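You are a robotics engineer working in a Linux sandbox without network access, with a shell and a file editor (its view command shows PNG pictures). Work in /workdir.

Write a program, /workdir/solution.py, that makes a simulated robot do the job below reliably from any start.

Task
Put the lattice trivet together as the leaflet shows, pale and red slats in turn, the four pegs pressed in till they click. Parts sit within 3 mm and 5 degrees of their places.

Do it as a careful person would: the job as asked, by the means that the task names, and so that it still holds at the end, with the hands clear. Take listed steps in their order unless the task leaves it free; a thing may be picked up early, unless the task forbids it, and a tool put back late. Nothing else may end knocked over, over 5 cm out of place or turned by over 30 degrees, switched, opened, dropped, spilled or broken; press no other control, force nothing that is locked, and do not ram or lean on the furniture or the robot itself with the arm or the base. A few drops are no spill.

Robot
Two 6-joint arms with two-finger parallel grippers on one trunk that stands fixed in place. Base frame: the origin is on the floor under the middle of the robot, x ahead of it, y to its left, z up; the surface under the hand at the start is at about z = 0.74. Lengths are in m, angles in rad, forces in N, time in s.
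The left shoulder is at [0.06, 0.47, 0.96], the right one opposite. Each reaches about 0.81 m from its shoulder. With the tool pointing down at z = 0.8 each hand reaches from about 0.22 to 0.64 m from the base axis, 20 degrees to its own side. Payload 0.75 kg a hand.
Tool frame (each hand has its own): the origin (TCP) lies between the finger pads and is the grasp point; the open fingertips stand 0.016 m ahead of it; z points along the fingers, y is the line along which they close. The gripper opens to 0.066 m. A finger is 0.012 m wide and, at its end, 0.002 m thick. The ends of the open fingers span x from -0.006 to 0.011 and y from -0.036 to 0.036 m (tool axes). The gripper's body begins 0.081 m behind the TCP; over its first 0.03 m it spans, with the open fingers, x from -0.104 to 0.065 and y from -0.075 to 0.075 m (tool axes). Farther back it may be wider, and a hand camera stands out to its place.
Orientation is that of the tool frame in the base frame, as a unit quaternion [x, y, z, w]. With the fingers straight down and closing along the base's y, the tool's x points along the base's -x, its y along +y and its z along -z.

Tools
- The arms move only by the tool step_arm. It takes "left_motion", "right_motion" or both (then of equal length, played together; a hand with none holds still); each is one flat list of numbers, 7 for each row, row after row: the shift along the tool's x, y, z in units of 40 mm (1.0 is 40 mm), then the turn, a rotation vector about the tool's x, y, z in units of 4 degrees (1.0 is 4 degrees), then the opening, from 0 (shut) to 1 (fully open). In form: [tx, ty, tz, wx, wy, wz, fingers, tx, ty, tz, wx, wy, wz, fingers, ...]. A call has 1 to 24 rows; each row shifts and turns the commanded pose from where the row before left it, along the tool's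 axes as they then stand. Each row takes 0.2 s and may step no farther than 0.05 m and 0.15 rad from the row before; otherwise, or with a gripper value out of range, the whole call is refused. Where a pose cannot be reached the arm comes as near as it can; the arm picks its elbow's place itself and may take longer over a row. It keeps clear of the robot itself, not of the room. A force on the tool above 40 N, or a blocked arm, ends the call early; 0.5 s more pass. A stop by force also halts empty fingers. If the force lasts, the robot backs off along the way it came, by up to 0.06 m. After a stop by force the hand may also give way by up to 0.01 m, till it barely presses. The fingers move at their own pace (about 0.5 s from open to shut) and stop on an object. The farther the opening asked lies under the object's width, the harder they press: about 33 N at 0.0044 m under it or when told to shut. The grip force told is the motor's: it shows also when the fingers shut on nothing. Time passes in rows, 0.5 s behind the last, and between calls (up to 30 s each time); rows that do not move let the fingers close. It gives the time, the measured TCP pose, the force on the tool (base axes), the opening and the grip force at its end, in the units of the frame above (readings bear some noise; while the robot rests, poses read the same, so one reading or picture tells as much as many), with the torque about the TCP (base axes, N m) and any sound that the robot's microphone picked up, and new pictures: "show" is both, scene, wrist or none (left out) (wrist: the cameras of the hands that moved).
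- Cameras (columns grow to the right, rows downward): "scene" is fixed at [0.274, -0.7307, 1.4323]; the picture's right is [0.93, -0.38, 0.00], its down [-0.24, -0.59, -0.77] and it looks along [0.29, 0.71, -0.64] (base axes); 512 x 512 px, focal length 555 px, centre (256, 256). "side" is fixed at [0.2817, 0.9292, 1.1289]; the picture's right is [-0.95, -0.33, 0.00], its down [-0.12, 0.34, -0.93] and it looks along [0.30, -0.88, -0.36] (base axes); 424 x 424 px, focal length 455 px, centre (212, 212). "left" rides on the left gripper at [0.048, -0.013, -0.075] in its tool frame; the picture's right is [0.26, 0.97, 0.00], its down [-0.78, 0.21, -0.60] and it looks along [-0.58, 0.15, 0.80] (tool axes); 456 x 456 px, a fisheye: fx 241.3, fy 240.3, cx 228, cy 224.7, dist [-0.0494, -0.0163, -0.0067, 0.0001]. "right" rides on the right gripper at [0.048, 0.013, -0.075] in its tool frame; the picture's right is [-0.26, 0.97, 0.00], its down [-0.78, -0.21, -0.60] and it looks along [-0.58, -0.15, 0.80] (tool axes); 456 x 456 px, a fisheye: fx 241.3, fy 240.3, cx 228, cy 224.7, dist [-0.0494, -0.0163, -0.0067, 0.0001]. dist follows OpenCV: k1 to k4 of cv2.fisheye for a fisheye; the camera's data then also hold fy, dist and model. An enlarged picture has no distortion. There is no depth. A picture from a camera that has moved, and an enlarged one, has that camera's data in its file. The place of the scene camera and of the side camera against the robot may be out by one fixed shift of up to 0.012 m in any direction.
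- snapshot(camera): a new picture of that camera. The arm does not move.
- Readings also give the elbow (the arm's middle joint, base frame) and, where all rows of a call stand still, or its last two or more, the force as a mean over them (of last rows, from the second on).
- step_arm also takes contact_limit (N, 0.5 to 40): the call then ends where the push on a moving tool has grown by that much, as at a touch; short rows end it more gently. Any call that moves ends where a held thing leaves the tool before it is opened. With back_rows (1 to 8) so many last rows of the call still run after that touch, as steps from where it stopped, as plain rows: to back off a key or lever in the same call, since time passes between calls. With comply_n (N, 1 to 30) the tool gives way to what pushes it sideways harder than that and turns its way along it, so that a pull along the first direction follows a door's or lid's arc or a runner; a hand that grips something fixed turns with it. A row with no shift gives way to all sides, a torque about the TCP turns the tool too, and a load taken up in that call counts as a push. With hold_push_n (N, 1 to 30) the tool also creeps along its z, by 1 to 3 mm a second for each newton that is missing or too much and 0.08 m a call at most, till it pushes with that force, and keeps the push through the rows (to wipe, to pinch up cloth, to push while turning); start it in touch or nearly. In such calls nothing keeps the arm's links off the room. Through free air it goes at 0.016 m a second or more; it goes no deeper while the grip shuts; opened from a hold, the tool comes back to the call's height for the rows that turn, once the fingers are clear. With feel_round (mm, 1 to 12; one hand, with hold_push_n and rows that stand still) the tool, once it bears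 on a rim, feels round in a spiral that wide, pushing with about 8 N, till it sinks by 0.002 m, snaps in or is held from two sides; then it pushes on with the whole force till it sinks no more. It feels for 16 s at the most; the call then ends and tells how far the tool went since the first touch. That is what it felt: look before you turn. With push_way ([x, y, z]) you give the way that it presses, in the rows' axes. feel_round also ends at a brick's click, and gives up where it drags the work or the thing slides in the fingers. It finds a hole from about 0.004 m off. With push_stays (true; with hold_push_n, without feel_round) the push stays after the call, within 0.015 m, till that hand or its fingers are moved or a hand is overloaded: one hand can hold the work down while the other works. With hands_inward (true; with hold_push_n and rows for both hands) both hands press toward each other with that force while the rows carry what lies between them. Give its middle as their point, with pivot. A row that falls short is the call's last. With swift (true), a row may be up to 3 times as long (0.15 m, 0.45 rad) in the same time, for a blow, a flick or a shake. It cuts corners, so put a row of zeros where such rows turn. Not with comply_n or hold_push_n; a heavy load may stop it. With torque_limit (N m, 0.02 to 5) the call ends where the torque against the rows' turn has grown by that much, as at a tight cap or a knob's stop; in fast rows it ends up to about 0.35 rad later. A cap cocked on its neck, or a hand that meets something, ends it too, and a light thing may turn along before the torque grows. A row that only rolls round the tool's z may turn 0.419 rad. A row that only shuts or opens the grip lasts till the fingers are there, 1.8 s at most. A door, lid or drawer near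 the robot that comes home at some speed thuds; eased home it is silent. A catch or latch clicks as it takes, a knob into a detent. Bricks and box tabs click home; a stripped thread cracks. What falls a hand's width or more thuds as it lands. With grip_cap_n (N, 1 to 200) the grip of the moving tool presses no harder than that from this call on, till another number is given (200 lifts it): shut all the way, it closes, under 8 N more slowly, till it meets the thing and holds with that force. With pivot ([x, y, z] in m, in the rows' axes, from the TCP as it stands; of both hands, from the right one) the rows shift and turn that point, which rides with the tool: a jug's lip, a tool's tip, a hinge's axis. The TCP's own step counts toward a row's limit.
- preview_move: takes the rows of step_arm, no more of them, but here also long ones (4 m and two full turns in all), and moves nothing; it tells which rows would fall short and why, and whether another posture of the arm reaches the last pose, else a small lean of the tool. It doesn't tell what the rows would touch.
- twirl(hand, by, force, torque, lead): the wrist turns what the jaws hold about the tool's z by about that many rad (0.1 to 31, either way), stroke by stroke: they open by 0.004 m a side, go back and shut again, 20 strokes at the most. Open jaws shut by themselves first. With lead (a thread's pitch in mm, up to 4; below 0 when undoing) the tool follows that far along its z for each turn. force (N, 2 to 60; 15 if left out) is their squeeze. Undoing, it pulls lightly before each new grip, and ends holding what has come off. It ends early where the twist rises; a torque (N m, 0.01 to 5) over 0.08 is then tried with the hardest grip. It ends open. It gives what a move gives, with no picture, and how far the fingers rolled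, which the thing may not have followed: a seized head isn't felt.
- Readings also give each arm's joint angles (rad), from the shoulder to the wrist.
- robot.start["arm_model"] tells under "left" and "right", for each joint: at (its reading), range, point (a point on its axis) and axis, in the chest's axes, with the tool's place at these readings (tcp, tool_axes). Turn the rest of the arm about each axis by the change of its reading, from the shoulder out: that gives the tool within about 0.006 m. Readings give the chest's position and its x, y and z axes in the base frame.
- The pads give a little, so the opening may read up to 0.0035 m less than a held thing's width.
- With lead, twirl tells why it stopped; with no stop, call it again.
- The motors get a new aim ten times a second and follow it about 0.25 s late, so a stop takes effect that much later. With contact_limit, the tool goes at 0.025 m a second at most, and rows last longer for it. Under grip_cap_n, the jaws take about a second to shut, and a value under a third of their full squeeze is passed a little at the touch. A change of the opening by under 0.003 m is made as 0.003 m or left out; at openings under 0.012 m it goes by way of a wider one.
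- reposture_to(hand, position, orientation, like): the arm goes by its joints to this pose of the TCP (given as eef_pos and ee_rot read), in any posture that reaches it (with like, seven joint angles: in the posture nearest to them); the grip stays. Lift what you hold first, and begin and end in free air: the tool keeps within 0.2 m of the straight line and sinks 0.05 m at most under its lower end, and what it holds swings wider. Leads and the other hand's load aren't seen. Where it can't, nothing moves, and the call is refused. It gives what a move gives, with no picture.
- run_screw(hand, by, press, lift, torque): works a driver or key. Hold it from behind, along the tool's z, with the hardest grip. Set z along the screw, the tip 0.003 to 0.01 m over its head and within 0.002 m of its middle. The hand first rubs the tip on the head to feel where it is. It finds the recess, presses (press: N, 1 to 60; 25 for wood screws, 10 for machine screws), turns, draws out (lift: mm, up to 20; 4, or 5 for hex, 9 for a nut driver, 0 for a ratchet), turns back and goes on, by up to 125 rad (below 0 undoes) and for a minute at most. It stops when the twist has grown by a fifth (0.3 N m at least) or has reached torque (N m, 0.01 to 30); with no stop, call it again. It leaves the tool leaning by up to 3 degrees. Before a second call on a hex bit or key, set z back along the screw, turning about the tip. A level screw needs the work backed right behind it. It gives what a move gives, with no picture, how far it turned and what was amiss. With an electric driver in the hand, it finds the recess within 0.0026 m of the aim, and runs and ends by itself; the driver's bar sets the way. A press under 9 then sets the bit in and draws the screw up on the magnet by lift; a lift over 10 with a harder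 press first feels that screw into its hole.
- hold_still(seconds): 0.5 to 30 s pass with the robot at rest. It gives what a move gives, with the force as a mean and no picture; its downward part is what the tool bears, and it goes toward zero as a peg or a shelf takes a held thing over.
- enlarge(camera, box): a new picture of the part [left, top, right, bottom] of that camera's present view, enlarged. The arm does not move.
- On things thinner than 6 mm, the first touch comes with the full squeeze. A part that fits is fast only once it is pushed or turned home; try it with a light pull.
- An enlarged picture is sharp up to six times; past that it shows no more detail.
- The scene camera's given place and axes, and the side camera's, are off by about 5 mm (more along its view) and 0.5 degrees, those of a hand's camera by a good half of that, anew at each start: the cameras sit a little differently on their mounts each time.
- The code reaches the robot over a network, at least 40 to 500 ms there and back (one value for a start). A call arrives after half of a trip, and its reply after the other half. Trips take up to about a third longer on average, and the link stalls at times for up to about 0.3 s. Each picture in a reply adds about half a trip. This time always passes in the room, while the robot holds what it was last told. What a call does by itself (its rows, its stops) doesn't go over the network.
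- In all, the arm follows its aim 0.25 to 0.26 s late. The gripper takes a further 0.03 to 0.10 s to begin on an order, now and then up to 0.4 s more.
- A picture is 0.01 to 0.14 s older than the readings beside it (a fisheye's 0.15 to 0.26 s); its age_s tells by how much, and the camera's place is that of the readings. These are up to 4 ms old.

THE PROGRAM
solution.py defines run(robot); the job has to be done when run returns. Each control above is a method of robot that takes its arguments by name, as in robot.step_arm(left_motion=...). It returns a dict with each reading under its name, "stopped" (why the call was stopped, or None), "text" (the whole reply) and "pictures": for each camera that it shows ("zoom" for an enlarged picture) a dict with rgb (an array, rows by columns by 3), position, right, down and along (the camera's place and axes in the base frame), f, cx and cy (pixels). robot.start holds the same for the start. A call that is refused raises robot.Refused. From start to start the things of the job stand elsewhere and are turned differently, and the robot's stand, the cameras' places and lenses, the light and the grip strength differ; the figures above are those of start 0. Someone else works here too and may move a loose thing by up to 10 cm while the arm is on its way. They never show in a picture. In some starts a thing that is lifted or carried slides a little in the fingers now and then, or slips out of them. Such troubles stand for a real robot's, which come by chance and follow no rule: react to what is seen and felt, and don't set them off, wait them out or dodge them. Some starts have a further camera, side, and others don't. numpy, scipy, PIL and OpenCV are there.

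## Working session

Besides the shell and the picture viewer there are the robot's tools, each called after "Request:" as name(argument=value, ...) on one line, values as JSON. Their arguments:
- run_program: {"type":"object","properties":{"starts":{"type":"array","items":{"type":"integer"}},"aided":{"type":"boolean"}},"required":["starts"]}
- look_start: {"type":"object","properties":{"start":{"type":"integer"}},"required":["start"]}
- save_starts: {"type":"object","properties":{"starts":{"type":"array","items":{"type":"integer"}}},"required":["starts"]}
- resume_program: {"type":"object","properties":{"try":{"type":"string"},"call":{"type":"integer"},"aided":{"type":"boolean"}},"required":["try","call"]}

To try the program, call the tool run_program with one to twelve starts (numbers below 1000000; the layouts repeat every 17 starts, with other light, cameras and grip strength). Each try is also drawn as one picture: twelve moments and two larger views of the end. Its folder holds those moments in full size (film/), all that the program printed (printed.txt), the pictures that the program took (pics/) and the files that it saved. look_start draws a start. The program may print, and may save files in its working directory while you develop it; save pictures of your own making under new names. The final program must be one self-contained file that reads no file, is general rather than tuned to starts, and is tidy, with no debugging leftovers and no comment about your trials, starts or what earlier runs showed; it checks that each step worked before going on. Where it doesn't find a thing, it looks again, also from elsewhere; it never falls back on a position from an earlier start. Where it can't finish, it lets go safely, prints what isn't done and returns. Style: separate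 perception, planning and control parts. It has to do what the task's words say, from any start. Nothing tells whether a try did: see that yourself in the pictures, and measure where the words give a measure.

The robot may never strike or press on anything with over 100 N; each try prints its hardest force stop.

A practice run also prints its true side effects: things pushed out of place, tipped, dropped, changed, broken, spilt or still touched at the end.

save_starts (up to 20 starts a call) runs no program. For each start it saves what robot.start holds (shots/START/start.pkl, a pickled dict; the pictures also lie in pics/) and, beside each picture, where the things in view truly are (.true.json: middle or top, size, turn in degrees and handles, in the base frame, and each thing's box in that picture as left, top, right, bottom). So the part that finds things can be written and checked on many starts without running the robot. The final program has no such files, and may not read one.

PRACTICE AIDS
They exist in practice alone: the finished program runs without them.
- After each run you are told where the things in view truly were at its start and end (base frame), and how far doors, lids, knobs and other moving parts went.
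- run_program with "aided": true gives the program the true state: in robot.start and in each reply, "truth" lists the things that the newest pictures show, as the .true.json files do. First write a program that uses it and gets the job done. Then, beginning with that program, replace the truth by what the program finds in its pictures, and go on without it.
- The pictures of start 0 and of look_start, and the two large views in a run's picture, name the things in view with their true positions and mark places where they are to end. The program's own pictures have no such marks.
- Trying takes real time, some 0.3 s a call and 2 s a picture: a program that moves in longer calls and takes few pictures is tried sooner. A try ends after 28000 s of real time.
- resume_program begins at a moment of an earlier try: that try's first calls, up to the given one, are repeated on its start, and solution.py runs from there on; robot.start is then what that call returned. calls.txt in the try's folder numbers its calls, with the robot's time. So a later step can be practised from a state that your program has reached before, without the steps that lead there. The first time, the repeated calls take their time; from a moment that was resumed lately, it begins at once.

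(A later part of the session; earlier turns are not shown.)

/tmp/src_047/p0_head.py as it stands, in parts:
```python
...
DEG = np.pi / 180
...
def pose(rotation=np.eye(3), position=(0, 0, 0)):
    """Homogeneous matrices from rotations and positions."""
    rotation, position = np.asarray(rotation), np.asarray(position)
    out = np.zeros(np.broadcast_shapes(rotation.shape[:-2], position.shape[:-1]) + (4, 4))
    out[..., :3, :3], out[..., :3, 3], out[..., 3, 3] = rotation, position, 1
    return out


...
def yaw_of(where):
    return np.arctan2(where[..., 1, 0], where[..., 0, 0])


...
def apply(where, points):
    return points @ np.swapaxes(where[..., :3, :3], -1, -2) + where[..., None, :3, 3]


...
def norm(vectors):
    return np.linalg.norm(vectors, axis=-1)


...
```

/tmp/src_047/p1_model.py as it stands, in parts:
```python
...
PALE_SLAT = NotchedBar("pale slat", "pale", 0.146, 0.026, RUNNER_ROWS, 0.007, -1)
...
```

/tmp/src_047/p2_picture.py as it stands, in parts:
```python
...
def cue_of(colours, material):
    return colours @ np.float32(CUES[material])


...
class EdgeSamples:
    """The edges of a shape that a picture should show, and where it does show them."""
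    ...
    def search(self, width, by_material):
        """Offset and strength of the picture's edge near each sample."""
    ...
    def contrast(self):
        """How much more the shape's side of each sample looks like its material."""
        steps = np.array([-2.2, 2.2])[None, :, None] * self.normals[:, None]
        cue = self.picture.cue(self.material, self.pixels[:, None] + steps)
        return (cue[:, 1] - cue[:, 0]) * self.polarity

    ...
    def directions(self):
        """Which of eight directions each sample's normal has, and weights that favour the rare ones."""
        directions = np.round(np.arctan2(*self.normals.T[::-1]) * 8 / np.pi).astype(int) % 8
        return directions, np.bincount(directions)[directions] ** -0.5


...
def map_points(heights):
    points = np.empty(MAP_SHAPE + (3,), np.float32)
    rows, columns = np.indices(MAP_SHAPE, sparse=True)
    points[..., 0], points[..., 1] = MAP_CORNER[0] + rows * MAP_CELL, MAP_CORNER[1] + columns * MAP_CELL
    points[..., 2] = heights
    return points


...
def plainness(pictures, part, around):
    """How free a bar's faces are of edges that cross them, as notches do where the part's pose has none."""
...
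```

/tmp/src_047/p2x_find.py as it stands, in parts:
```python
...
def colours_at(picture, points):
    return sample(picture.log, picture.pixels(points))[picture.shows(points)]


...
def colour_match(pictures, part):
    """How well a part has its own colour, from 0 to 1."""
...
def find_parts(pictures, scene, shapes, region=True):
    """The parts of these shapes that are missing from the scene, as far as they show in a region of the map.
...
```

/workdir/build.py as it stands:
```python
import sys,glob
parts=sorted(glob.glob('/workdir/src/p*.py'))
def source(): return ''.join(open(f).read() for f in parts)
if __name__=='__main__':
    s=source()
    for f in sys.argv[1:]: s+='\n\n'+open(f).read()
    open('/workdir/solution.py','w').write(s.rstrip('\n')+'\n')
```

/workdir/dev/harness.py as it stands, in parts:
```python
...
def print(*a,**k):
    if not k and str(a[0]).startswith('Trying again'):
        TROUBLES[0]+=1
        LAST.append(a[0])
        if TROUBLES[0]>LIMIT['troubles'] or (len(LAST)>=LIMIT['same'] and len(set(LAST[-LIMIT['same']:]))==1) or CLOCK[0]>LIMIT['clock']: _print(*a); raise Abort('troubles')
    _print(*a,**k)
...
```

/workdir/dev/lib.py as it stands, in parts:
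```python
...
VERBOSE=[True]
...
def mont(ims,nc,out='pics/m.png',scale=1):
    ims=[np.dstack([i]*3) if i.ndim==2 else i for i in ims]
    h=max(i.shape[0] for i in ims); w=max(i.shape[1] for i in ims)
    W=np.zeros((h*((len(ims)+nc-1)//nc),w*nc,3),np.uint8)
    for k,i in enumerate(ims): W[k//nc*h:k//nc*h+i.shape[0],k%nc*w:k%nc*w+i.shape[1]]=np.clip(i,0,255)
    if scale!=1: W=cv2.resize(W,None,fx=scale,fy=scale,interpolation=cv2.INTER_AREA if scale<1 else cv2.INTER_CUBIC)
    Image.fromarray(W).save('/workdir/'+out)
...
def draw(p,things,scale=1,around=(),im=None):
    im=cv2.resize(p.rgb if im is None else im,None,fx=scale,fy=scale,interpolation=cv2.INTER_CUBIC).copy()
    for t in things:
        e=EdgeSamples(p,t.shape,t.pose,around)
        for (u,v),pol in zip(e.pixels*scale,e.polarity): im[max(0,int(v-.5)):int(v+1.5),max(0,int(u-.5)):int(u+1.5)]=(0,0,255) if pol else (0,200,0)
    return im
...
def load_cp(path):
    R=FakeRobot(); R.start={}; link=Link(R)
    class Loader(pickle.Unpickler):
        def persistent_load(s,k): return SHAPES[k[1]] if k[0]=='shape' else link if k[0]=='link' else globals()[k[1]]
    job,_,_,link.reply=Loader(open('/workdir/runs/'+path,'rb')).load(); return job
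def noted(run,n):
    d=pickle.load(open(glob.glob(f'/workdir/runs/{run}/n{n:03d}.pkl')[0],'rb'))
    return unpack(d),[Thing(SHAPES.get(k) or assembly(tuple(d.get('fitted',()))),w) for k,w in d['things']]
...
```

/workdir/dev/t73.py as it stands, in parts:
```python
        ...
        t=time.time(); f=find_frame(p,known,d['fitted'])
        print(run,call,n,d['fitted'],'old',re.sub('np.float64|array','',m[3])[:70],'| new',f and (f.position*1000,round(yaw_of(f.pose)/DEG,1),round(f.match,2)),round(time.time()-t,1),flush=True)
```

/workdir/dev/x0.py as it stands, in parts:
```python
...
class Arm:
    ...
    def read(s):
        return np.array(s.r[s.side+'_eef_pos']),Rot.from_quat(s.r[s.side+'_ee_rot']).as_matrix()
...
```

```bash
cd /workdir; cat src/p2x_find.py; cd dev; cat > t78.py <<'E'
from lib import *
ims=[]
for n in (108,109,110,111,135,182,184,164):
    p,th=noted('047_start111',n); ims.append(draw(p,th,1))
mont(ims,4,scale=.85)
E
python3 t78.py
```

```text
# =============================================================================
# Perception: what else stands on the table
# =============================================================================

BOARD = block("board", 0.33, 0.24, BOARD_THICKNESS, rounding=0.012)
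HOLDER = block("peg holder", 0.220, 0.026, 0.028, (-0.09, -0.03, 0.03, 0.09))
HOLDER_OFFSET = 0.098
LEAFLET = Shape("leaflet", "grey", [[[0, -0.23, 0], [0.12, 0.23, 0.30]]])
LEAFLET_LEAN = 27 * DEG
CLOTH_LAYERS = ((0.008, 0.03), (0.03, 0.06), (0.055, 0.09))


def disc(diameter):
    return cv2.getStructuringElement(cv2.MORPH_ELLIPSE, (int(diameter / MAP_CELL) | 1,) * 2)


def blobs(mask, narrowest):
    """The outlines, in cells, of those patches of a mask that are this wide."""
    mask = cv2.morphologyEx(np.uint8(mask), cv2.MORPH_OPEN, disc(narrowest))
    return cv2.findContours(mask, cv2.RETR_EXTERNAL, cv2.CHAIN_APPROX_NONE)[0]


def square(middle, half):
    return middle + half * box_points([[-1, -1, 0], [1, 1, 0]], 0.5)


def footprints(things, margin=0.0):
    """The cells of the map that things cover, or come this near to."""
    mask = np.zeros(MAP_SHAPE, np.uint8)
    for thing in things:
        cells = (thing.points[:, 1::-1] - MAP_CORNER[::-1]) / MAP_CELL
        cv2.fillConvexPoly(mask, cv2.convexHull(np.round(cells).astype(np.int32)), 1)
    return cv2.dilate(mask, disc(2 * margin)) > 0


def best_views(pictures, points, count=3):
    """The pictures that show points most fully and from nearest by."""
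    merits = [picture.shows(points).mean() ** 2 / norm(picture.pose[:3, 3] - points.mean(0)) ** 2 for picture in pictures]
    return [pictures[i] for i in np.argsort(merits)[::-1][:count] if merits[i] > 0.2 * max(merits)]


def find_table(colours, holds):
    """The cells of the map that belong to the table."""
    bare = (np.ptp(colours, axis=2) < 0.16) & (colours.mean(2) > -0.8) & (holds > 0)
    outline = cv2.convexHull(max(blobs(bare, 0.02), key=cv2.contourArea))
    return cv2.fillConvexPoly(np.zeros(MAP_SHAPE, np.uint8), outline, 1) > 0


def find_cloths(colours, holds):
    """Wide patches of strong colour, as heaps that rise towards their middle and reach into what is unseen."""
    vivid = cv2.morphologyEx(np.uint8((colours[..., 0] - colours[..., 1:].min(2) > 0.28) & (holds > 0)),
                             cv2.MORPH_CLOSE, disc(0.03))
    cloths = []
    for outline in blobs(vivid, 0.036):
        if cv2.contourArea(outline) * MAP_CELL ** 2 > 0.004:
            patch = cv2.fillPoly(np.zeros(MAP_SHAPE, np.uint8), [outline], 1)
            patch |= cv2.dilate(patch, disc(0.06)) & np.uint8(~colours.any(2))
            cv2.fillConvexPoly(patch, cv2.convexHull(cv2.findNonZero(patch)), 1)
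            inward, boxes = cv2.distanceTransform(patch, cv2.DIST_L2, 5) * MAP_CELL, []
            for inset, height in CLOTH_LAYERS:
                spots = MAP_CORNER + np.argwhere(inward > inset) * MAP_CELL
                strips = np.array_split(spots, 5) if len(spots) > 50 else []
                boxes += [[[*strip.min(0), 0], [*strip.max(0), height]] for strip in strips]
            cloths.append(Thing(Shape("cloth", "cloth", boxes), shift(TABLE * Z)))
    return cloths


def find_leaflet(colours, holds, boards):
    """The leaflet beyond the boards, from the white band along its foot."""
    middle, points = np.mean([board.position for board in boards], 0), map_points(TABLE)
    beyond = (points[..., 0] > middle[0] + 0.11) & (np.abs(points[..., 1] - middle[1]) < 0.235)
    cue, yaws = np.clip(cue_of(colours, "grey"), 0, 0.25), np.arange(84, 97, 2) * DEG
    feet = find_outline(cue, holds * beyond, [[(0, 0.21, 0.015)]], 0.02, yaws, 0.0, 1, 0.1)
    return [Thing(LEAFLET, flat_pose(x, middle[1], TABLE, yaw - np.pi / 2) @ shift(-0.02 * X) @ spin(Y, LEAFLET_LEAN))
            for x, _, yaw in feet]


def find_boards(pictures):
    colours, holds = from_above(pictures, TABLE + 0.008)
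    cue, yaws = np.clip(cue_of(colours, "wood"), -0.03, 0.12), np.arange(-30, 31, 1.5) * DEG
    x, y, yaw = combinations(np.arange(-10, 11) * 0.003, np.arange(-10, 11) * 0.003, np.arange(-3, 4) * 0.012)
    slips, boards = flat_pose(x, y, 0, yaw), []
    for x, y, yaw in find_outline(cue, holds, [[(0, *BOARD.size[:2] / 2)]], 0.008, yaws, 0.02, 2, 0.2):
        guess = Thing(BOARD, flat_pose(x, y, TABLE, yaw))
        views = best_views(pictures, guess.points, 4)
        start = Thing(BOARD, best_pose(views, guess, guess.pose @ slips)[1])
        boards.append(fit_edges(views, start, 4, LEVEL_SPREAD, by_material=False))
    return boards


def find_holder(pictures, boards):
    """The peg holder along the outer side of one of the boards."""
    x, y, yaw = combinations(np.arange(-16, 17) * 0.002, np.arange(-4, 5) * 0.002, np.arange(-2, 3) * 0.015)
    fits = []
    for board in boards:
        guess = Thing(HOLDER, board.pose @ shift([0, np.sign(board.position[1]) * HOLDER_OFFSET, BOARD_THICKNESS]))
        views = best_views(pictures, guess.points)
        fits += [fit_edges(views, Thing(HOLDER, start), 2, LEVEL_SPREAD, by_material=False)
                 for start in likely_poses(views[0], guess, guess.pose @ flat_pose(x, y, 0, yaw), 3)]
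    return max(fits, key=lambda fit: fit.match)


def find_fixtures(pictures):
    """The table's cells, and what stands on it apart from the trivet's parts: both boards first, then the holder."""
    boards, (colours, holds) = find_boards(pictures), from_above(pictures, TABLE + 0.008)
    if len(boards) < 2 or boards[0].position[1] * boards[1].position[1] > 0:
        raise Trouble("the boards with the parts are not in sight")
    stock = boards + [find_holder(pictures, boards)]
    beside = holds * (ground(map_points(TABLE), stock) == TABLE)
    return find_table(colours, holds), stock + find_leaflet(colours, holds, boards) + find_cloths(colours, beside)


def board_match(pictures, board):
    """How well pictures bear out that a board lies where it did."""
    return max((fit_edges([picture], board, 6, (1e-4, 1e-4, 0.01, 0.003, 0.003, 0.001), by_material=False).match
                for picture in best_views(pictures, board.points, 4)), default=0)


def follow_boards(pictures, scene):
    """Notes where boards lie that are better seen in another place; tells whether any are."""
    boards, moved = scene.fixtures[:2], False
    for found in find_boards(pictures):
        board = min(boards, key=lambda board: norm(found.position - board.position))
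        if norm(found.points - board.points).max() > 0.01 and board_match(pictures, found) > board_match(pictures, board) + 0.1:
            board.pose, moved = found.pose, True
    if moved:
        scene.fixtures[2] = find_holder(pictures, boards)
    return moved


# =============================================================================
# Perception: the loose parts
# =============================================================================

# The least and the greatest redness, yellowness and brightness of each part against the table.
TINTS = {RUNNER: [(-0.2, -0.4, -3), (0.27, 0.3, -0.25)], END_BAR: [(-0.3, -0.5, -1), (0.25, 0.0, 0.7)],
         PALE_SLAT: [(-0.4, -0.18, -0.2), (0.04, 0.16, 2)], RED_SLAT: [(0.28, -0.4, -3), (2, 0.4, 0.2)],
         PEG: [(-0.2, 0.2, -3), (0.4, 2, 2)]}
PEG_HEIGHTS = TABLE + np.arange(9, 60, 5) * MM
PEG_WAYS = np.vstack([spin(Z, np.arange(count) * 2 * np.pi / count) @ spin(Y, tilt * DEG) for tilt, count in
                      ((0, 1), (180, 1), (25, 8), (52, 18), (PEG_LYING / DEG, 24), (105, 20), (130, 14), (155, 8))])


def colours_at(picture, points):
    return sample(picture.log, picture.pixels(points))[picture.shows(points)]


def table_colour(pictures, frame):
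    """The log colour that a camera gives the lit table around the frame."""
    ring = apply(frame.pose, box_points([[-0.17, -0.11, -0.025], [0.17, 0.11, -0.025]], 0.01))
    ring = ring[box_distance(apply(inverse(frame.pose), ring), FRAME.bounds) > 0.015]
    colours = np.vstack([colours_at(picture, ring) for picture in pictures])
    return np.median(colours[colours[:, 1] >= np.median(colours[:, 1])], 0)


def colour_match(pictures, part):
    """How well a part has its own colour, from 0 to 1."""
    core = apply(part.pose, np.outer(np.linspace(-0.4, 0.4, 9) * part.shape.size[0], X))
    colours = np.vstack([colours_at(picture, core) - picture.arm.table_colour for picture in pictures])
    red, green, blue = np.median(colours, 0) if len(colours) else np.zeros(3)
    tint = np.array([red - green, green - blue, (red + green + blue) / 3])
    return np.exp(-(max(box_distance(tint, np.array(TINTS[part.shape])), 0) / 0.07) ** 2)


def laid_down(shape, where, face, supports):
    """How a bar comes to rest at a level place when it is rolled by so many quarter turns."""
    along = np.linspace(-0.49, 0.49, 24) * shape.size[0]
    height, width = shape.size[2 - face % 2], shape.size[1 + face % 2]
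    heights = ground(apply(where, along[:, None, None] * X + np.outer([-0.2, 0.2], width * Y)), supports).max(1)
    near, far = combinations(np.arange(12), np.arange(12, 24))
    slopes = (heights[far] - heights[near]) / (along[far] - along[near])
    middles = heights[near] - slopes * along[near]
    best = np.argmax(middles - 1e-5 * np.abs(slopes))
    return (flat_pose(*where[:2, 3], middles[best], yaw_of(where)) @ spin(Y, -np.arctan(slopes[best]))
            @ shift(height / 2 * Z) @ spin(X, face * np.pi / 2))


def fit_loose(pictures, guess, around, turns=(0.03, 0.03, 0.06)):
    """Fits a part whose rest is only roughly known; turns are the doubts in its roll, pitch and yaw."""
    part = fit_edges(pictures, guess, 5, (*turns, 0.006, 0.006, 0.003), around, turn(yaw_of(guess.pose) * Z))
    groups = [[picture] for picture in pictures] if guess.shape is PEG else [pictures]
    part.score *= max(colour_match(group, part) for group in groups) * plainness(pictures, part, around)
    return part


def rest_match(peg, things):
    """How well things would bear a peg as it lies, from 0 to 1. It may stand on either end, or in a hole."""
    head, shaft = clearance(peg.points.reshape(2, -1, 3), things)
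    if peg.pose[2, 2] > 0.9:
        solid = [thing for thing in things if thing.shape not in (HOLDER, END_BAR, FRAME)]
        miss = max(shaft, -head, -clearance(peg.points[None], solid)[0])
    else:
        miss = max(abs(head), 1.5 * abs(head - shaft) * (peg.pose[2, 2] > -0.98))
    return np.exp(-(max(miss - 0.004, 0) / 0.005) ** 2)


def brass_along_shaft(picture, peg, around):
    """How long a stretch of a peg's shaft shows brass beside its head, less the stretch that doesn't."""
    points, eye = apply(peg, np.outer(np.arange(8, 30, 3), -MM * Z)), picture.pose[:3, 3]
    beside = norm(np.cross(unit(points - eye), peg[:3, 3] - eye)) > 0.011
    across = np.outer([-3, 0, 3], unit(np.cross(peg[:3, 2], peg[:3, 3] - eye))) * MM
    cues = picture.cue("brass", picture.pixels(points + across[:, None])).max(0)
    brass = np.clip((cues - cue_of(picture.arm.table_colour, "brass")) / 0.35 - 1, -1, 1)
    return 3 * MM * brass @ (beside & picture.shows(points, around))


def peg_at(pictures, spot, around):
    """The peg whose head lies near a spot, whichever way it points."""
    around = [thing for thing in around if distance_from(thing, spot) < 0.06]
    views = best_views(pictures, square(spot, 0.02))
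    slips = flat_pose(*combinations(*[np.arange(-3, 4) * 0.002] * 2, np.arange(-2, 3) * 0.003), 0)
    scores, starts = zip(*[best_pose(views, Thing(PEG, way), slips @ way, around) for way in shift(spot) @ PEG_WAYS])
    scores = [score + sum(brass_along_shaft(view, start, around) for view in views)
              + 0.01 * rest_match(Thing(PEG, start), around) for score, start in zip(scores, starts)]
    order = np.argsort(scores)
    lying = order[np.isclose(PEG_WAYS[order, 2, 2], np.cos(PEG_LYING))]
    fits = [fit_loose(views, Thing(PEG, starts[i]), around, (tilt, tilt, 0.2))
            for tilt, ways in ((0.15, {0, *order[-3:]}), (0.03, [1, *lying[-2:]])) for i in ways]
    for fit in fits:
        fit.score *= rest_match(fit, around) * np.clip(fit.evidence / 0.028, 0, 1)
    return max(fits, key=lambda fit: merit(fit) * max(fit.evidence, MM) ** 0.3)


def brass_patches(pictures, height):
    """How well all pictures agree on a brass patch as large as a peg's head, at a height over each cell of the map."""
    patch, *sides = stencil([(0, 0.008, 0.008)], 0.006, 0, 8)
    total, count = 0, 0
    for picture in pictures:
        colours, holds = from_above([picture], height)
        cue = cv2.morphologyEx(np.clip(cue_of(colours, "brass"), 0, 0.7), cv2.MORPH_CLOSE, disc(0.014))
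        holds = cv2.erode(holds, disc(0.012))
        total = total + holds * np.sqrt(np.maximum(cv2.filter2D(cue, -1, patch - np.mean(sides, 0)), 0))
        count = count + holds
    return (total / (count + 0.2)) ** 2


def find_pegs(pictures, colours, holds, around, count):
    """Pegs at any height and slant, apart from those among the things around; wide yellow things are passed over."""
    wide = cv2.morphologyEx(np.uint8(cv2.blur(cue_of(colours, "brass"), (7, 7)) > 0.45), cv2.MORPH_OPEN, disc(0.03))
    holds = holds * (cv2.distanceTransform(1 - wide, cv2.DIST_L2, 5) * MAP_CELL > 0.07)
    scores, pegs = np.dstack([brass_patches(pictures, height) * holds for height in PEG_HEIGHTS]), []
    known = [thing.position for thing in around if thing.shape is PEG]
    for cell in peaks(scores.max(2), 0.08, count + 7, 0.012):
        head = np.r_[MAP_CORNER + np.multiply(cell, MAP_CELL), PEG_HEIGHTS[np.argmax(scores[cell])]]
        if len(pegs) < count + 3 and all(norm(head - other) > 0.016 for other in known):
            pegs.append(peg_at(pictures, head, around))
            pegs[-1].score *= min(scores[cell].max() / 0.2, 1) ** 0.5
            note('spot', head * 1000, float(scores[cell].max()), merit(pegs[-1]))
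    return pegs


def bar_at(pictures, shape, level, supports, around):
    """The bar near a level place: on one of its faces, or else leaning on a board's edge."""
    def fits_near(guess, roll):
        views, guess = best_views(pictures, apply(guess, shape.points)), Thing(shape, guess)
        return [fit_loose(views, Thing(shape, start), around, (roll, 0.03, 0.06))
                for start in likely_poses(views[0], guess, slips @ guess.pose, 2, around)]

    along, across, twist = combinations(np.arange(-8, 9) * 0.002, np.arange(-5, 6) * 0.002, np.arange(-3, 4) * 0.006)
    slips = level @ flat_pose(along, across, 0, twist / shape.size[0]) @ inverse(level)
    faces = range(2 if shape is END_BAR else 4)
    fits = [fit for face in faces for fit in fits_near(laid_down(shape, level, face, supports), 0.03)]
    steps = np.ptp(ground(apply(level, np.outer([-0.025, 0.025], Y)), [on for on in supports if on.shape is BOARD]))
    if steps and 0.1 < max(map(merit, fits), default=0) < 0.55:
        for face, roll in itertools.product([0] if shape is END_BAR else [1, 3], (-0.55, 0.55)):
            fits += fits_near(shift((TABLE + 0.012) * Z) @ level @ spin(X, face * np.pi / 2 + roll), 0.2)
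    return sorted(fits, key=merit)[-1:]


def bar_places(shape, supports, colours, holds):
    """Level places where the map suggests a bar: by its colour, and in turn by how it stands out near a board."""
    half = shape.size[0] / 2
    outlines = [[(0, half, width)] for width in {RUNNER: [0.008], END_BAR: [0.013]}.get(shape, [0.008, 0.013])]
    yaws = np.linspace(0, np.pi, int(300 * half), endpoint=False)
    maps = [(np.clip(cue_of(colours, shape.material), -0.15, 0.4), holds)]
    if shape is PALE_SLAT:
        near = footprints([thing for thing in supports if thing.shape is BOARD], 0.06)
        maps.append((np.clip(cue_of(colours, "grey") + cue_of(colours, "pale") / 2, -0.6, 0.6), holds * near))
    places = [find_outline(cue, where, outlines, 0.012, yaws, 0.02, 50, 0.016) for cue, where in maps]
    return [flat_pose(x, y, 0, yaw) for x, y, yaw in filter(None, itertools.chain(*itertools.zip_longest(*places)))]


def find_bars(shape, supports, pictures, colours, holds, around, count):
    """Bars that stand or lie; the frame, which is full of their likes, gets few of the tries."""
    found, tried, tries = [], [], {False: count + 7, True: 4}
    for level in bar_places(shape, supports, colours, holds):
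        sure, spot = [part for part in found if merit(part) > 0.5], level[:3, 3] + TABLE * Z
        on_frame = any(distance_from(thing, spot) < 0.005 for thing in supports if thing.shape is FRAME)
        taken = [np.abs(apply(inverse(level), part.position[None])[0, :2]) < (shape.size[0] / 2, 0.012) for part in sure]
        taken += [np.abs((inverse(level) @ other)[[0, 1, 1], [3, 3, 0]]) < (0.008, 0.005, 0.08) for other in tried]
        if len(sure) < count and tries[on_frame] and not any(map(all, taken)):
            found = distinct(sorted(found + bar_at(pictures, shape, level, supports, around), key=merit, reverse=True))
            tried.append(level)
            tries[on_frame] -= 1
    return found


def merit(part):
    return part.score * part.match


def credit(part, scene):
    """How likely a find is real; parts seldom stray far from the boards, pegs from their holder."""
    homes = [thing for thing in scene.fixtures if thing.shape is (HOLDER if part.shape is PEG else BOARD)]
    away = min(distance_from(home, part.position) for home in homes)
    return (merit(part) + 0.2 * part.match) * (1 - 0.4 * np.clip(away / 0.15 - 1, 0, 1))


def overlaps(part, other):
    """Whether two finds take up much the same room."""
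    margin = -0.002 if part.shape is PEG and other.shape is not PEG else 0.003
    inside = box_distance(apply(inverse(other.pose), part.points), other.shape.bounds) < margin
    return inside.mean() > 0.3


def distinct(parts, others=()):
    """Those of the parts that overlap neither an earlier one nor the others."""
    kept = []
    for part in parts:
        if not any(overlaps(part, other) for other in [*others, *kept]):
            kept.append(part)
    return kept


def is_sure(part, close):
    """Whether a find can be relied on; a close look asks less of its colours."""
    return merit(part) > (0.27 if part.shape is PEG else 0.28 if close and part.match > SURE_MATCH else 0.42)


def find_parts(pictures, scene, shapes, region=True):
    """The parts of these shapes that are missing from the scene, as far as they show in a region of the map.

    Gives those that are sure, and hunches that would need a closer look.
    """
    around, points = scene.things(), map_points(TABLE)
    clutter = [thing for thing in around if thing.shape is LEAFLET or thing.shape.material == "cloth"]
    supports = [thing for thing in around if thing not in clutter + scene.loose]
    boards = np.float32(ground(points, [thing for thing in supports if thing.shape is BOARD]))
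    heights = np.maximum(ground(points, supports), cv2.blur(cv2.dilate(boards, disc(0.06)), (25, 25)))
    colours, holds = from_above(pictures, heights + 0.010)
    holds *= ~footprints(clutter + [TRUNK], 0.012) & region
    found, hunches = [], []
    for shape in filter(scene.missing, shapes):
        count, free = scene.missing(shape), holds * ~footprints(scene.loose + found, 0.003)
        finder = find_pegs if shape is PEG else functools.partial(find_bars, shape, supports)
        parts = finder(pictures, colours, free, around + found, count)
        parts = distinct(sorted(parts, key=lambda part: -credit(part, scene)), found + scene.parts())
        found += [part for part in parts if is_sure(part, region is not True)][:count]
        hunches += parts
    return found, [hunch for hunch in hunches if distinct([hunch], found)]
```

View /workdir/pics/m.png

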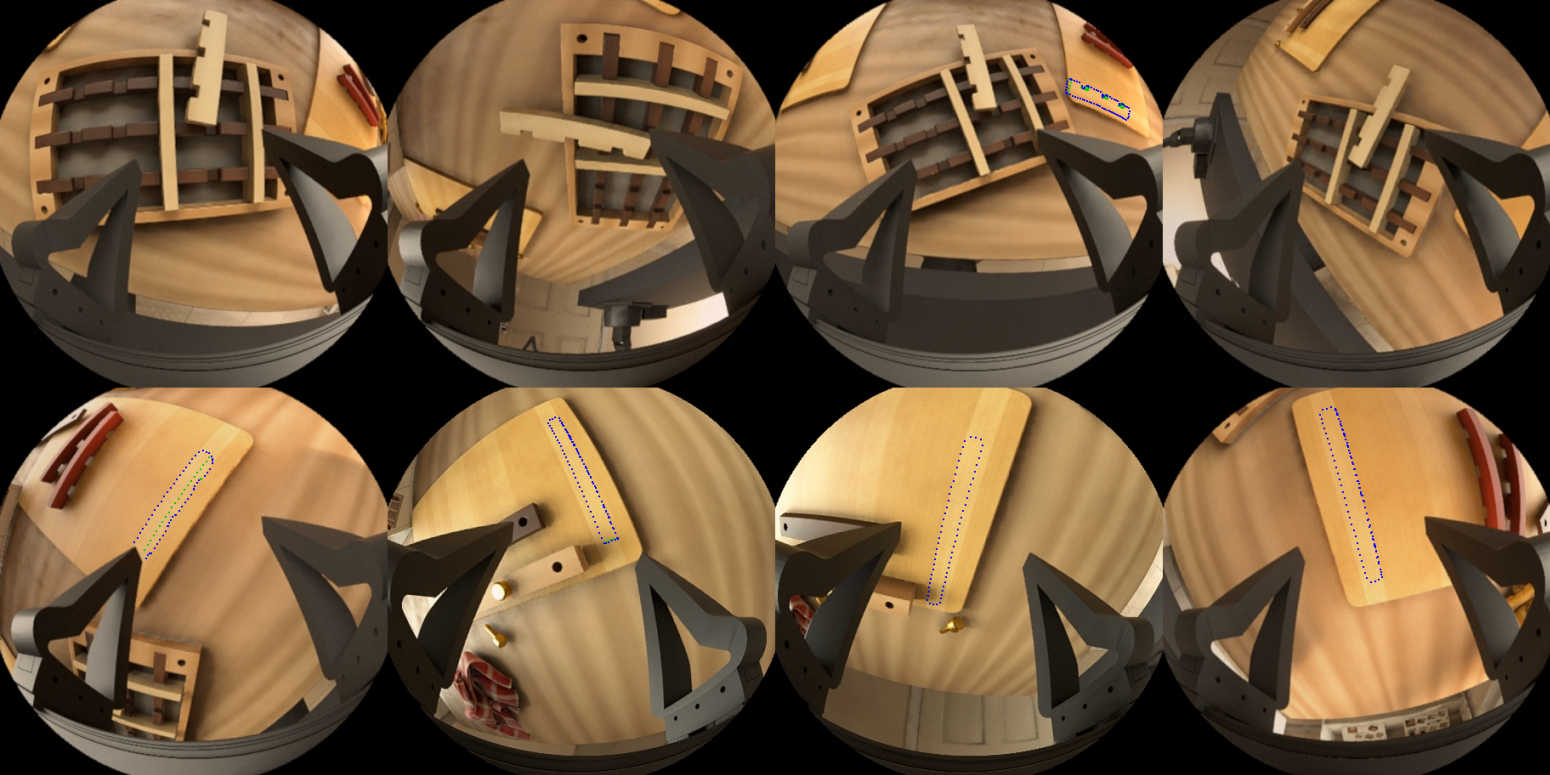

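```bash
cd /workdir/dev; cat > t79.py <<'E'
from lib import *
VERBOSE[0]=False
def cp(run,call): return load_cp(run+'/'+max((f for f in glob.glob('/workdir/runs/'+run+'/cp_*') if int(f.split('_')[-1][:-4])<=call),key=lambda f:int(f.split('_')[-1][:-4])).split('/')[-1])
run='047_start111'
sc=cp(run,483).scene; sc.loose=[p for p in sc.loose if p.shape is not PALE_SLAT]
_b=bar_at
def bar_at(pictures,shape,level,supports,around):
    r=_b(pictures,shape,level,supports,around)
    print('   try',level[:2,3]*1000,round(yaw_of(level)/DEG),[(p.position*1000,int(np.arccos(p.pose[2,2])/DEG),round(p.score,2),round(p.match,2),round(colour_match(pictures,p),2),round(plainness(pictures,p,around),2)) for p in r])
    return r
_p=bar_places
ims=[]
def bar_places(shape,supports,colours,holds):
    ims.append(((np.clip(cue_of(colours,'pale'),-.5,.5)+.5)*255*holds)[::-1,::-1][170:330,250:450])
    return _p(shape,supports,colours,holds)
for ns,spot,rad in (((108,109),(432.7,-18.1),.05),((110,111),(432.7,-18.1),.14),(range(120,132),None,0)):
    pics=[noted(run,n)[0] for n in ns]
    t=time.time(); found,h=find_parts(pics,sc,[PALE_SLAT],True if spot is None else norm(map_points(.76)-np.r_[spot,760]/1000)<rad+.073+.015); print(ns,len(found),time.time()-t)
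mont(ims,3,scale=2.5)
E
python3 t79.py | sed 's/np.float64//g; s/array//g'
```

```text
(108, 109) 0 10.739534616470337
(110, 111) 1 14.960337400436401
range(120, 132) 0 21.1309871673584Traceback (most recent call last):
  File "/workdir/dev/t79.py", line 19, in <module>
    mont(ims,3,scale=2.5)
    ~~~~^^^^^^^^^^^^^^^^^
  File "/workdir/dev/lib.py", line 11, in mont
    h=max(i.shape[0] for i in ims); w=max(i.shape[1] for i in ims)
ValueError: max() iterable argument is empty
```

View /workdir/pics/m.png

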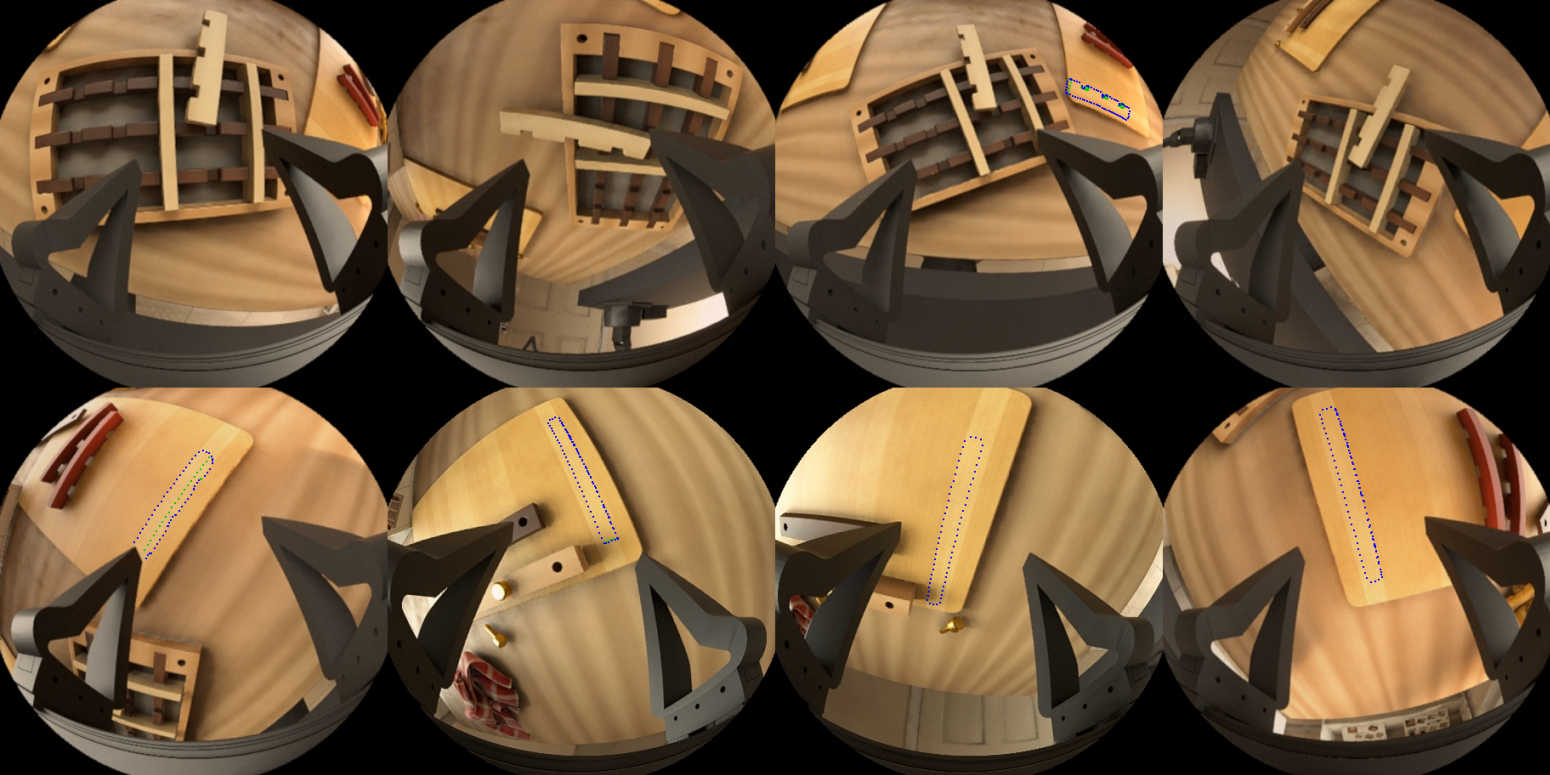

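```bash
cd /workdir/dev; sed -i 's/^for ns,spot,rad in/import lib; lib.bar_at=bar_at; lib.bar_places=bar_places\nfor ns,spot,rad in/' t79.py; python3 t79.py | sed 's/np.float64//g; s/array//g'
```

```text
   try [346. -18.] 111 [(([351.42, -16.7 , 769.01]), 90, (0.02), (0.3), (0.05), (0.94))]
   try [ 468. -124.] 9 [(([ 467.18, -122.96,  774.82]), 89, (0.26), (0.26), (1.0), (0.9))]
   try [378.  18.] 111 [(([370.86,  25.47, 771.92]), 90, (0.13), (0.34), (0.5), (0.73))]
   try [ 506. -120.] 9 [(([ 506.49, -109.88,  771.39]), 90, (0.16), (0.23), (1.0), (0.96))]
   try [364.  50.] 111 [(([361.44,  50.1 , 776.84]), 3, (0.13), (0.3), (0.69), (0.77))]
   try [488.   4.] 26 [(([499.09,  -0.81, 764.37]), 90, (0.28), (0.35), (1.0), (0.99))]
   try [478.  44.] 77 [(([480.39,  34.73, 761.17]), 89, (0.12), (0.25), (1.0), (0.87))]
   try [492.  70.] 69 [(([491.32,  49.39, 753.54]), 179, (0.1), (0.24), (1.0), (0.95))]
   try [536. -72.] 86 [(([523.17, -74.19, 754.63]), 0, (0.12), (0.27), (1.0), (1.0))]
   try [454.  88.] 0 [(([445.14,  90.68, 759.59]), 90, (0.1), (0.26), (1.0), (0.83))]
(108, 109) 0 10.994368553161621
   try [334.   8.] 111 [(([333.09,   6.33, 775.67]), 89, (0.09), (0.35), (0.35), (0.65))]
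   try [506. 182.] 0 [(([510.71, 192.43, 749.52]), 56, (0.64), (0.5), (1.0), (1.0))]
   try [370.  32.] 111 [(([376.36,  24.55, 764.03]), 90, (0.17), (0.36), (0.57), (0.62))]
   try [ 460. -160.] 86 [(([ 446.85, -147.84,  771.47]), 9, (0.38), (0.31), (1.0), (0.68))]
   try [378. -80.] 120 [(([377.61, -81.57, 771.81]), 89, (0.0), (0.34), (0.01), (0.58))]
   try [ 452. -238.] 86 [(([ 454.11, -238.07,  751.9 ]), 122, (0.78), (0.53), (1.0), (1.0))]
   try [310. -32.] 111 [(([308.06, -34.19, 771.57]), 89, (0.21), (0.29), (1.0), (0.75))]
   try [ 508. -134.] 9 [(([ 525.87, -143.72,  760.75]), 91, (0.11), (0.37), (1.0), (0.92))]
   try [ 576. -158.] 34 [(([ 585.23, -165.83,  753.52]), 90, (0.22), (0.36), (1.0), (1.0))]
   try [502. 142.] 171 [(([522.62, 156.89, 750.7 ]), 90, (0.16), (0.49), (1.0), (0.99))]
   try [ 518. -178.] 0 [(([ 506.1 , -176.18,  751.01]), 143, (0.8), (0.38), (1.0), (0.75))]
   try [490.   4.] 26 [(([489.49,  -6.2 , 772.12]), 9, (0.28), (0.3), (1.0), (0.9))]
(110, 111) 1 15.380255699157715
   try [330.  16.] 120 [(([323.71,  11.26, 786.83]), 5, (0.53), (0.63), (0.0), (0.65))]
   try [462. 304.] 94 [(([459.24, 321.32, 763.83]), 4, (0.6), (0.4), (0.96), (1.0))]
   try [344. -16.] 111 [(([358.35,  -4.44, 788.32]), 1, (0.01), (0.41), (0.01), (0.59))]
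   try [ 456. -330.] 86 [(([ 453.07, -332.25,  745.29]), 90, (0.67), (0.4), (1.0), (1.0))]
   try [362. -56.] 111 [(([359.66, -76.89, 790.9 ]), 178, (0.0), (0.32), (0.0), (0.56))]
   try [ 454. -378.] 86 [(([ 451.82, -366.59,  745.3 ]), 91, (0.45), (0.4), (1.0), (1.0))]
   try [370.  32.] 111 [(([364.73,  27.94, 777.92]), 15, (0.3), (0.36), (0.0), (0.47))]
   try [ 458. -272.] 86 [(([ 454.05, -290.65,  746.75]), 90, (0.57), (0.32), (1.0), (1.0))]
   try [ 748. -370.] 163 [(([ 759.98, -358.76,  755.83]), 89, (0.09), (0.31), (0.99), (0.83))]
   try [ 740. -320.] 34 [(([ 752.18, -336.34,  752.31]), 89, (0.38), (0.5), (0.79), (0.92))]
   try [ 350. -536.] 86 [(([ 357.69, -529.82,  752.59]), 1, (0.5), (0.37), (1.0), (1.0))]
   try [634. 396.] 0 [(([631.89, 391.8 , 786.15]), 6, (0.29), (0.48), (1.0), (0.78))]
range(120, 132) 0 21.635865211486816
```

View /workdir/pics/m.png

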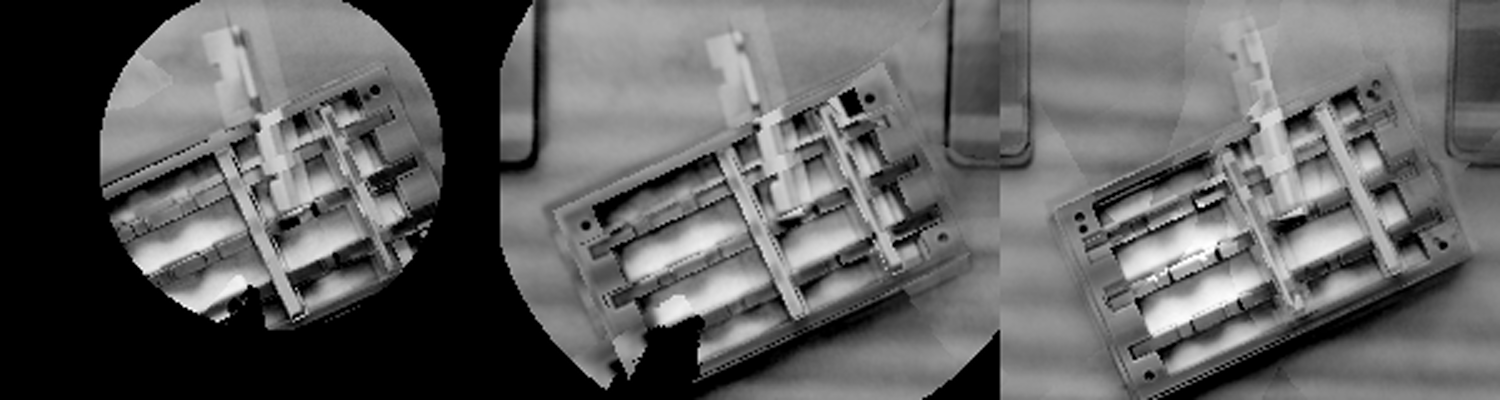

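```bash
cd /workdir/dev; cat > t80.py <<'E'
from lib import *
import re,os
VERBOSE[0]=False
def feats(pics,part):
    E=[EdgeSamples(p,part.shape,part.pose,()) for p in pics]; E=[e for e in E if len(e.points)>5]
    if not E: return None
    c=np.concatenate([e.contrast()[e.polarity!=0] for e in E]); s=np.concatenate([e.search(1.2,False)[1] for e in E]); w=np.concatenate([e.directions()[1] for e in E])
    o=np.argsort(s); cw=np.cumsum(w[o])/w.sum()
    core=apply(part.pose,np.outer(np.linspace(-0.4,0.4,9)*part.shape.size[0],X))
    r,g,b=np.median(np.vstack([colours_at(p,core)-p.arm.table_colour for p in pics]),0)
    return np.r_[np.percentile(c,[25,50,75]),[s[o][np.searchsorted(cw,q)] for q in(.25,.5,.75)],r-g,g-b,(r+g+b)/3]
R=[]
for run in sorted(os.listdir('/workdir/runs')):
    if run[:3] not in('044','045','047'): continue
    N=open(f'/workdir/runs/{run}/notes.txt').read().split('\n')
    for i,l in enumerate(N):
        m=re.match(r'#(\d+) \[n(\d+)\] pick pale slat (\S+) (\S+)',l)
        if m:
            g=[x for x in N[i+1:i+9] if ' gap ' in x]; real=bool(g) and float(g[0].split()[-1])>.005
            p,th=noted(run,int(m[2])); print('pick',run,m[2],'REAL' if real else 'ghost?',m[3],m[4],feats([p],th[0]))
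E
python3 t80.py > /tmp/o.txt; grep -v REAL /tmp/o.txt; grep REAL /tmp/o.txt | sort -k6 -n | head -22; grep -c REAL /tmp/o.txt; python3 - <<'E'
import re,numpy as np
A=np.array([[float(x) for x in re.findall(r'-?\d+\.\d*',l.split('REAL')[1])] for l in open('/tmp/o.txt') if 'REAL' in l])
np.set_printoptions(precision=2,suppress=True,linewidth=200); print(np.percentile(A,[0,5,25,50,75,95,100],axis=0))
E
```

```text
pick 045_start34 073 ghost? 0.585 0.322 [-0.05 -0.02  0.18  0.04  0.06  0.17  0.06  0.18 -0.47]
pick 045_start34 112 ghost? 0.466 0.226 [-0.06 -0.02  0.16  0.03  0.06  0.15  0.05  0.16 -0.32]
pick 045_start34 119 ghost? 0.463 0.232 [-0.05  0.01  0.13  0.01  0.04  0.12  0.05  0.16 -0.36]
pick 045_start34 175 ghost? 0.505 0.150 [-0.07  0.    0.15  0.02  0.06  0.13  0.06  0.15 -0.32]
pick 045_start34 197 ghost? 0.545 0.246 [-0.01  0.06  0.18  0.02  0.1   0.16 -0.13 -0.09  0.58]
pick 047_start111 112 ghost? 0.413 0.307 [ 0.    0.04  0.07  0.01  0.01  0.02 -0.05 -0.04  0.39]
pick 047_start111 117 ghost? 0.432 0.413 [ 0.01  0.11  0.19  0.01  0.03  0.13 -0.    0.14  0.38]
pick 047_start111 137 ghost? 0.554 0.544 [ 0.03  0.17  0.19  0.01  0.04  0.06 -0.01  0.09  0.36]
pick 047_start111 159 ghost? 0.174 0.285 [-0.03  0.02  0.07  0.01  0.02  0.16  0.03  0.12  0.3 ]
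pick 047_start111 164 ghost? 0.635 0.693 [0.02 0.23 0.25 0.01 0.06 0.07 0.01 0.11 0.3 ]
pick 047_start111 184 ghost? 0.456 0.543 [-0.02  0.01  0.21  0.02  0.06  0.08 -0.02  0.17  0.36]
pick 047_start111 187 ghost? 0.459 0.538 [-0.02  0.01  0.2   0.02  0.06  0.09 -0.02  0.17  0.36]
pick 047_start111 190 ghost? 0.481 0.584 [-0.01  0.04  0.21  0.02  0.06  0.08 -0.03  0.17  0.35]
pick 047_start111 210 ghost? 0.646 0.364 [-0.13 -0.07  0.48  0.02  0.03  0.05  0.02  0.25  0.3 ]
pick 044_start22 057 REAL 0.819 0.375 [ 0.5   0.62  0.71  0.14  0.17  0.22 -0.16 -0.09  0.77]
pick 045_start37 073 REAL 0.767 0.377 [ 0.26  0.31  0.38  0.11  0.16  0.25 -0.09 -0.05  0.32]
pick 044_start20 071 REAL 0.855 0.421 [ 0.33  0.42  0.55  0.09  0.16  0.28 -0.07 -0.06  0.34]
pick 047_start106 081 REAL 0.851 0.490 [ 0.34  0.4   0.49  0.1   0.13  0.17 -0.07  0.    0.4 ]
pick 047_start108 074 REAL 0.907 0.633 [ 0.59  0.73  0.82  0.2   0.24  0.28 -0.08 -0.06  0.35]
pick 045_start40 072 REAL 0.906 0.638 [ 0.4   0.53  0.65  0.09  0.12  0.16 -0.15 -0.1   0.28]
pick 045_start41 078 REAL 0.939 0.646 [ 0.7   0.83  0.93  0.24  0.33  0.39 -0.12 -0.05  0.45]
pick 045_start34 061 REAL 0.923 0.653 [ 0.51  0.68  0.77  0.28  0.34  0.41 -0.07  0.01  0.28]
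pick 044_start22 067 REAL 0.925 0.674 [ 0.44  0.53  0.64  0.12  0.19  0.36 -0.11 -0.03  0.71]
pick 047_start105 062 REAL 0.764 0.675 [ 0.4   0.48  0.57  0.11  0.17  0.23 -0.2  -0.07  0.34]
pick 047_start109 059 REAL 0.864 0.681 [ 0.85  0.99  1.08  0.22  0.37  0.43 -0.06  0.06  0.51]
pick 044_start25 077 REAL 0.857 0.682 [ 0.4   0.59  0.69  0.12  0.17  0.31 -0.15 -0.08  0.47]
pick 047_start107 076 REAL 0.924 0.683 [ 0.44  0.51  0.58  0.15  0.18  0.22 -0.11 -0.08  0.31]
pick 044_start31 069 REAL 0.899 0.700 [ 0.43  0.55  0.74  0.16  0.37  0.45 -0.09 -0.07  0.23]
pick 045_start41 088 REAL 0.801 0.701 [ 0.13  0.25  0.34  0.06  0.11  0.18 -0.16 -0.16  0.58]
pick 047_start104 071 REAL 0.870 0.701 [ 0.32  0.48  0.67  0.1   0.17  0.21 -0.07 -0.01  0.25]
pick 045_start43 135 REAL 0.789 0.704 [ 0.16  0.32  0.44  0.08  0.2   0.3  -0.12 -0.12  0.38]
pick 047_start100 067 REAL 0.896 0.714 [ 0.34  0.45  0.6   0.16  0.23  0.27 -0.06 -0.04  0.2 ]
pick 045_start36 232 REAL 0.903 0.715 [ 0.97  1.08  1.18  0.16  0.38  0.41 -0.17 -0.21  0.18]
pick 044_start33 070 REAL 0.901 0.718 [ 0.19  0.43  0.53  0.13  0.21  0.28 -0.06 -0.    0.22]
pick 047_start106 061 REAL 0.883 0.728 [ 0.37  0.5   0.67  0.18  0.22  0.27 -0.05  0.02  0.21]
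pick 044_start32 077 REAL 0.929 0.733 [ 0.37  0.51  0.66  0.16  0.26  0.32 -0.06 -0.02  0.37]
105
[[ 0.38  0.38 -0.13  0.04  0.09  0.04  0.11  0.16 -0.2  -0.28 -0.01]
 [ 0.8   0.64  0.21  0.32  0.43  0.09  0.13  0.2  -0.17 -0.14  0.16]
 [ 0.9   0.75  0.36  0.45  0.53  0.13  0.19  0.25 -0.12 -0.07  0.22]
 [ 0.93  0.82  0.44  0.55  0.65  0.16  0.24  0.31 -0.09 -0.04  0.3 ]
 [ 0.95  0.87  0.53  0.67  0.78  0.2   0.29  0.36 -0.06 -0.01  0.38]
 [ 0.96  0.91  0.79  1.04  1.18  0.25  0.38  0.44 -0.05  0.01  0.58]
 [ 0.98  0.93  0.99  1.2   1.45  0.32  0.4   0.48 -0.01  0.06  0.77]]
```

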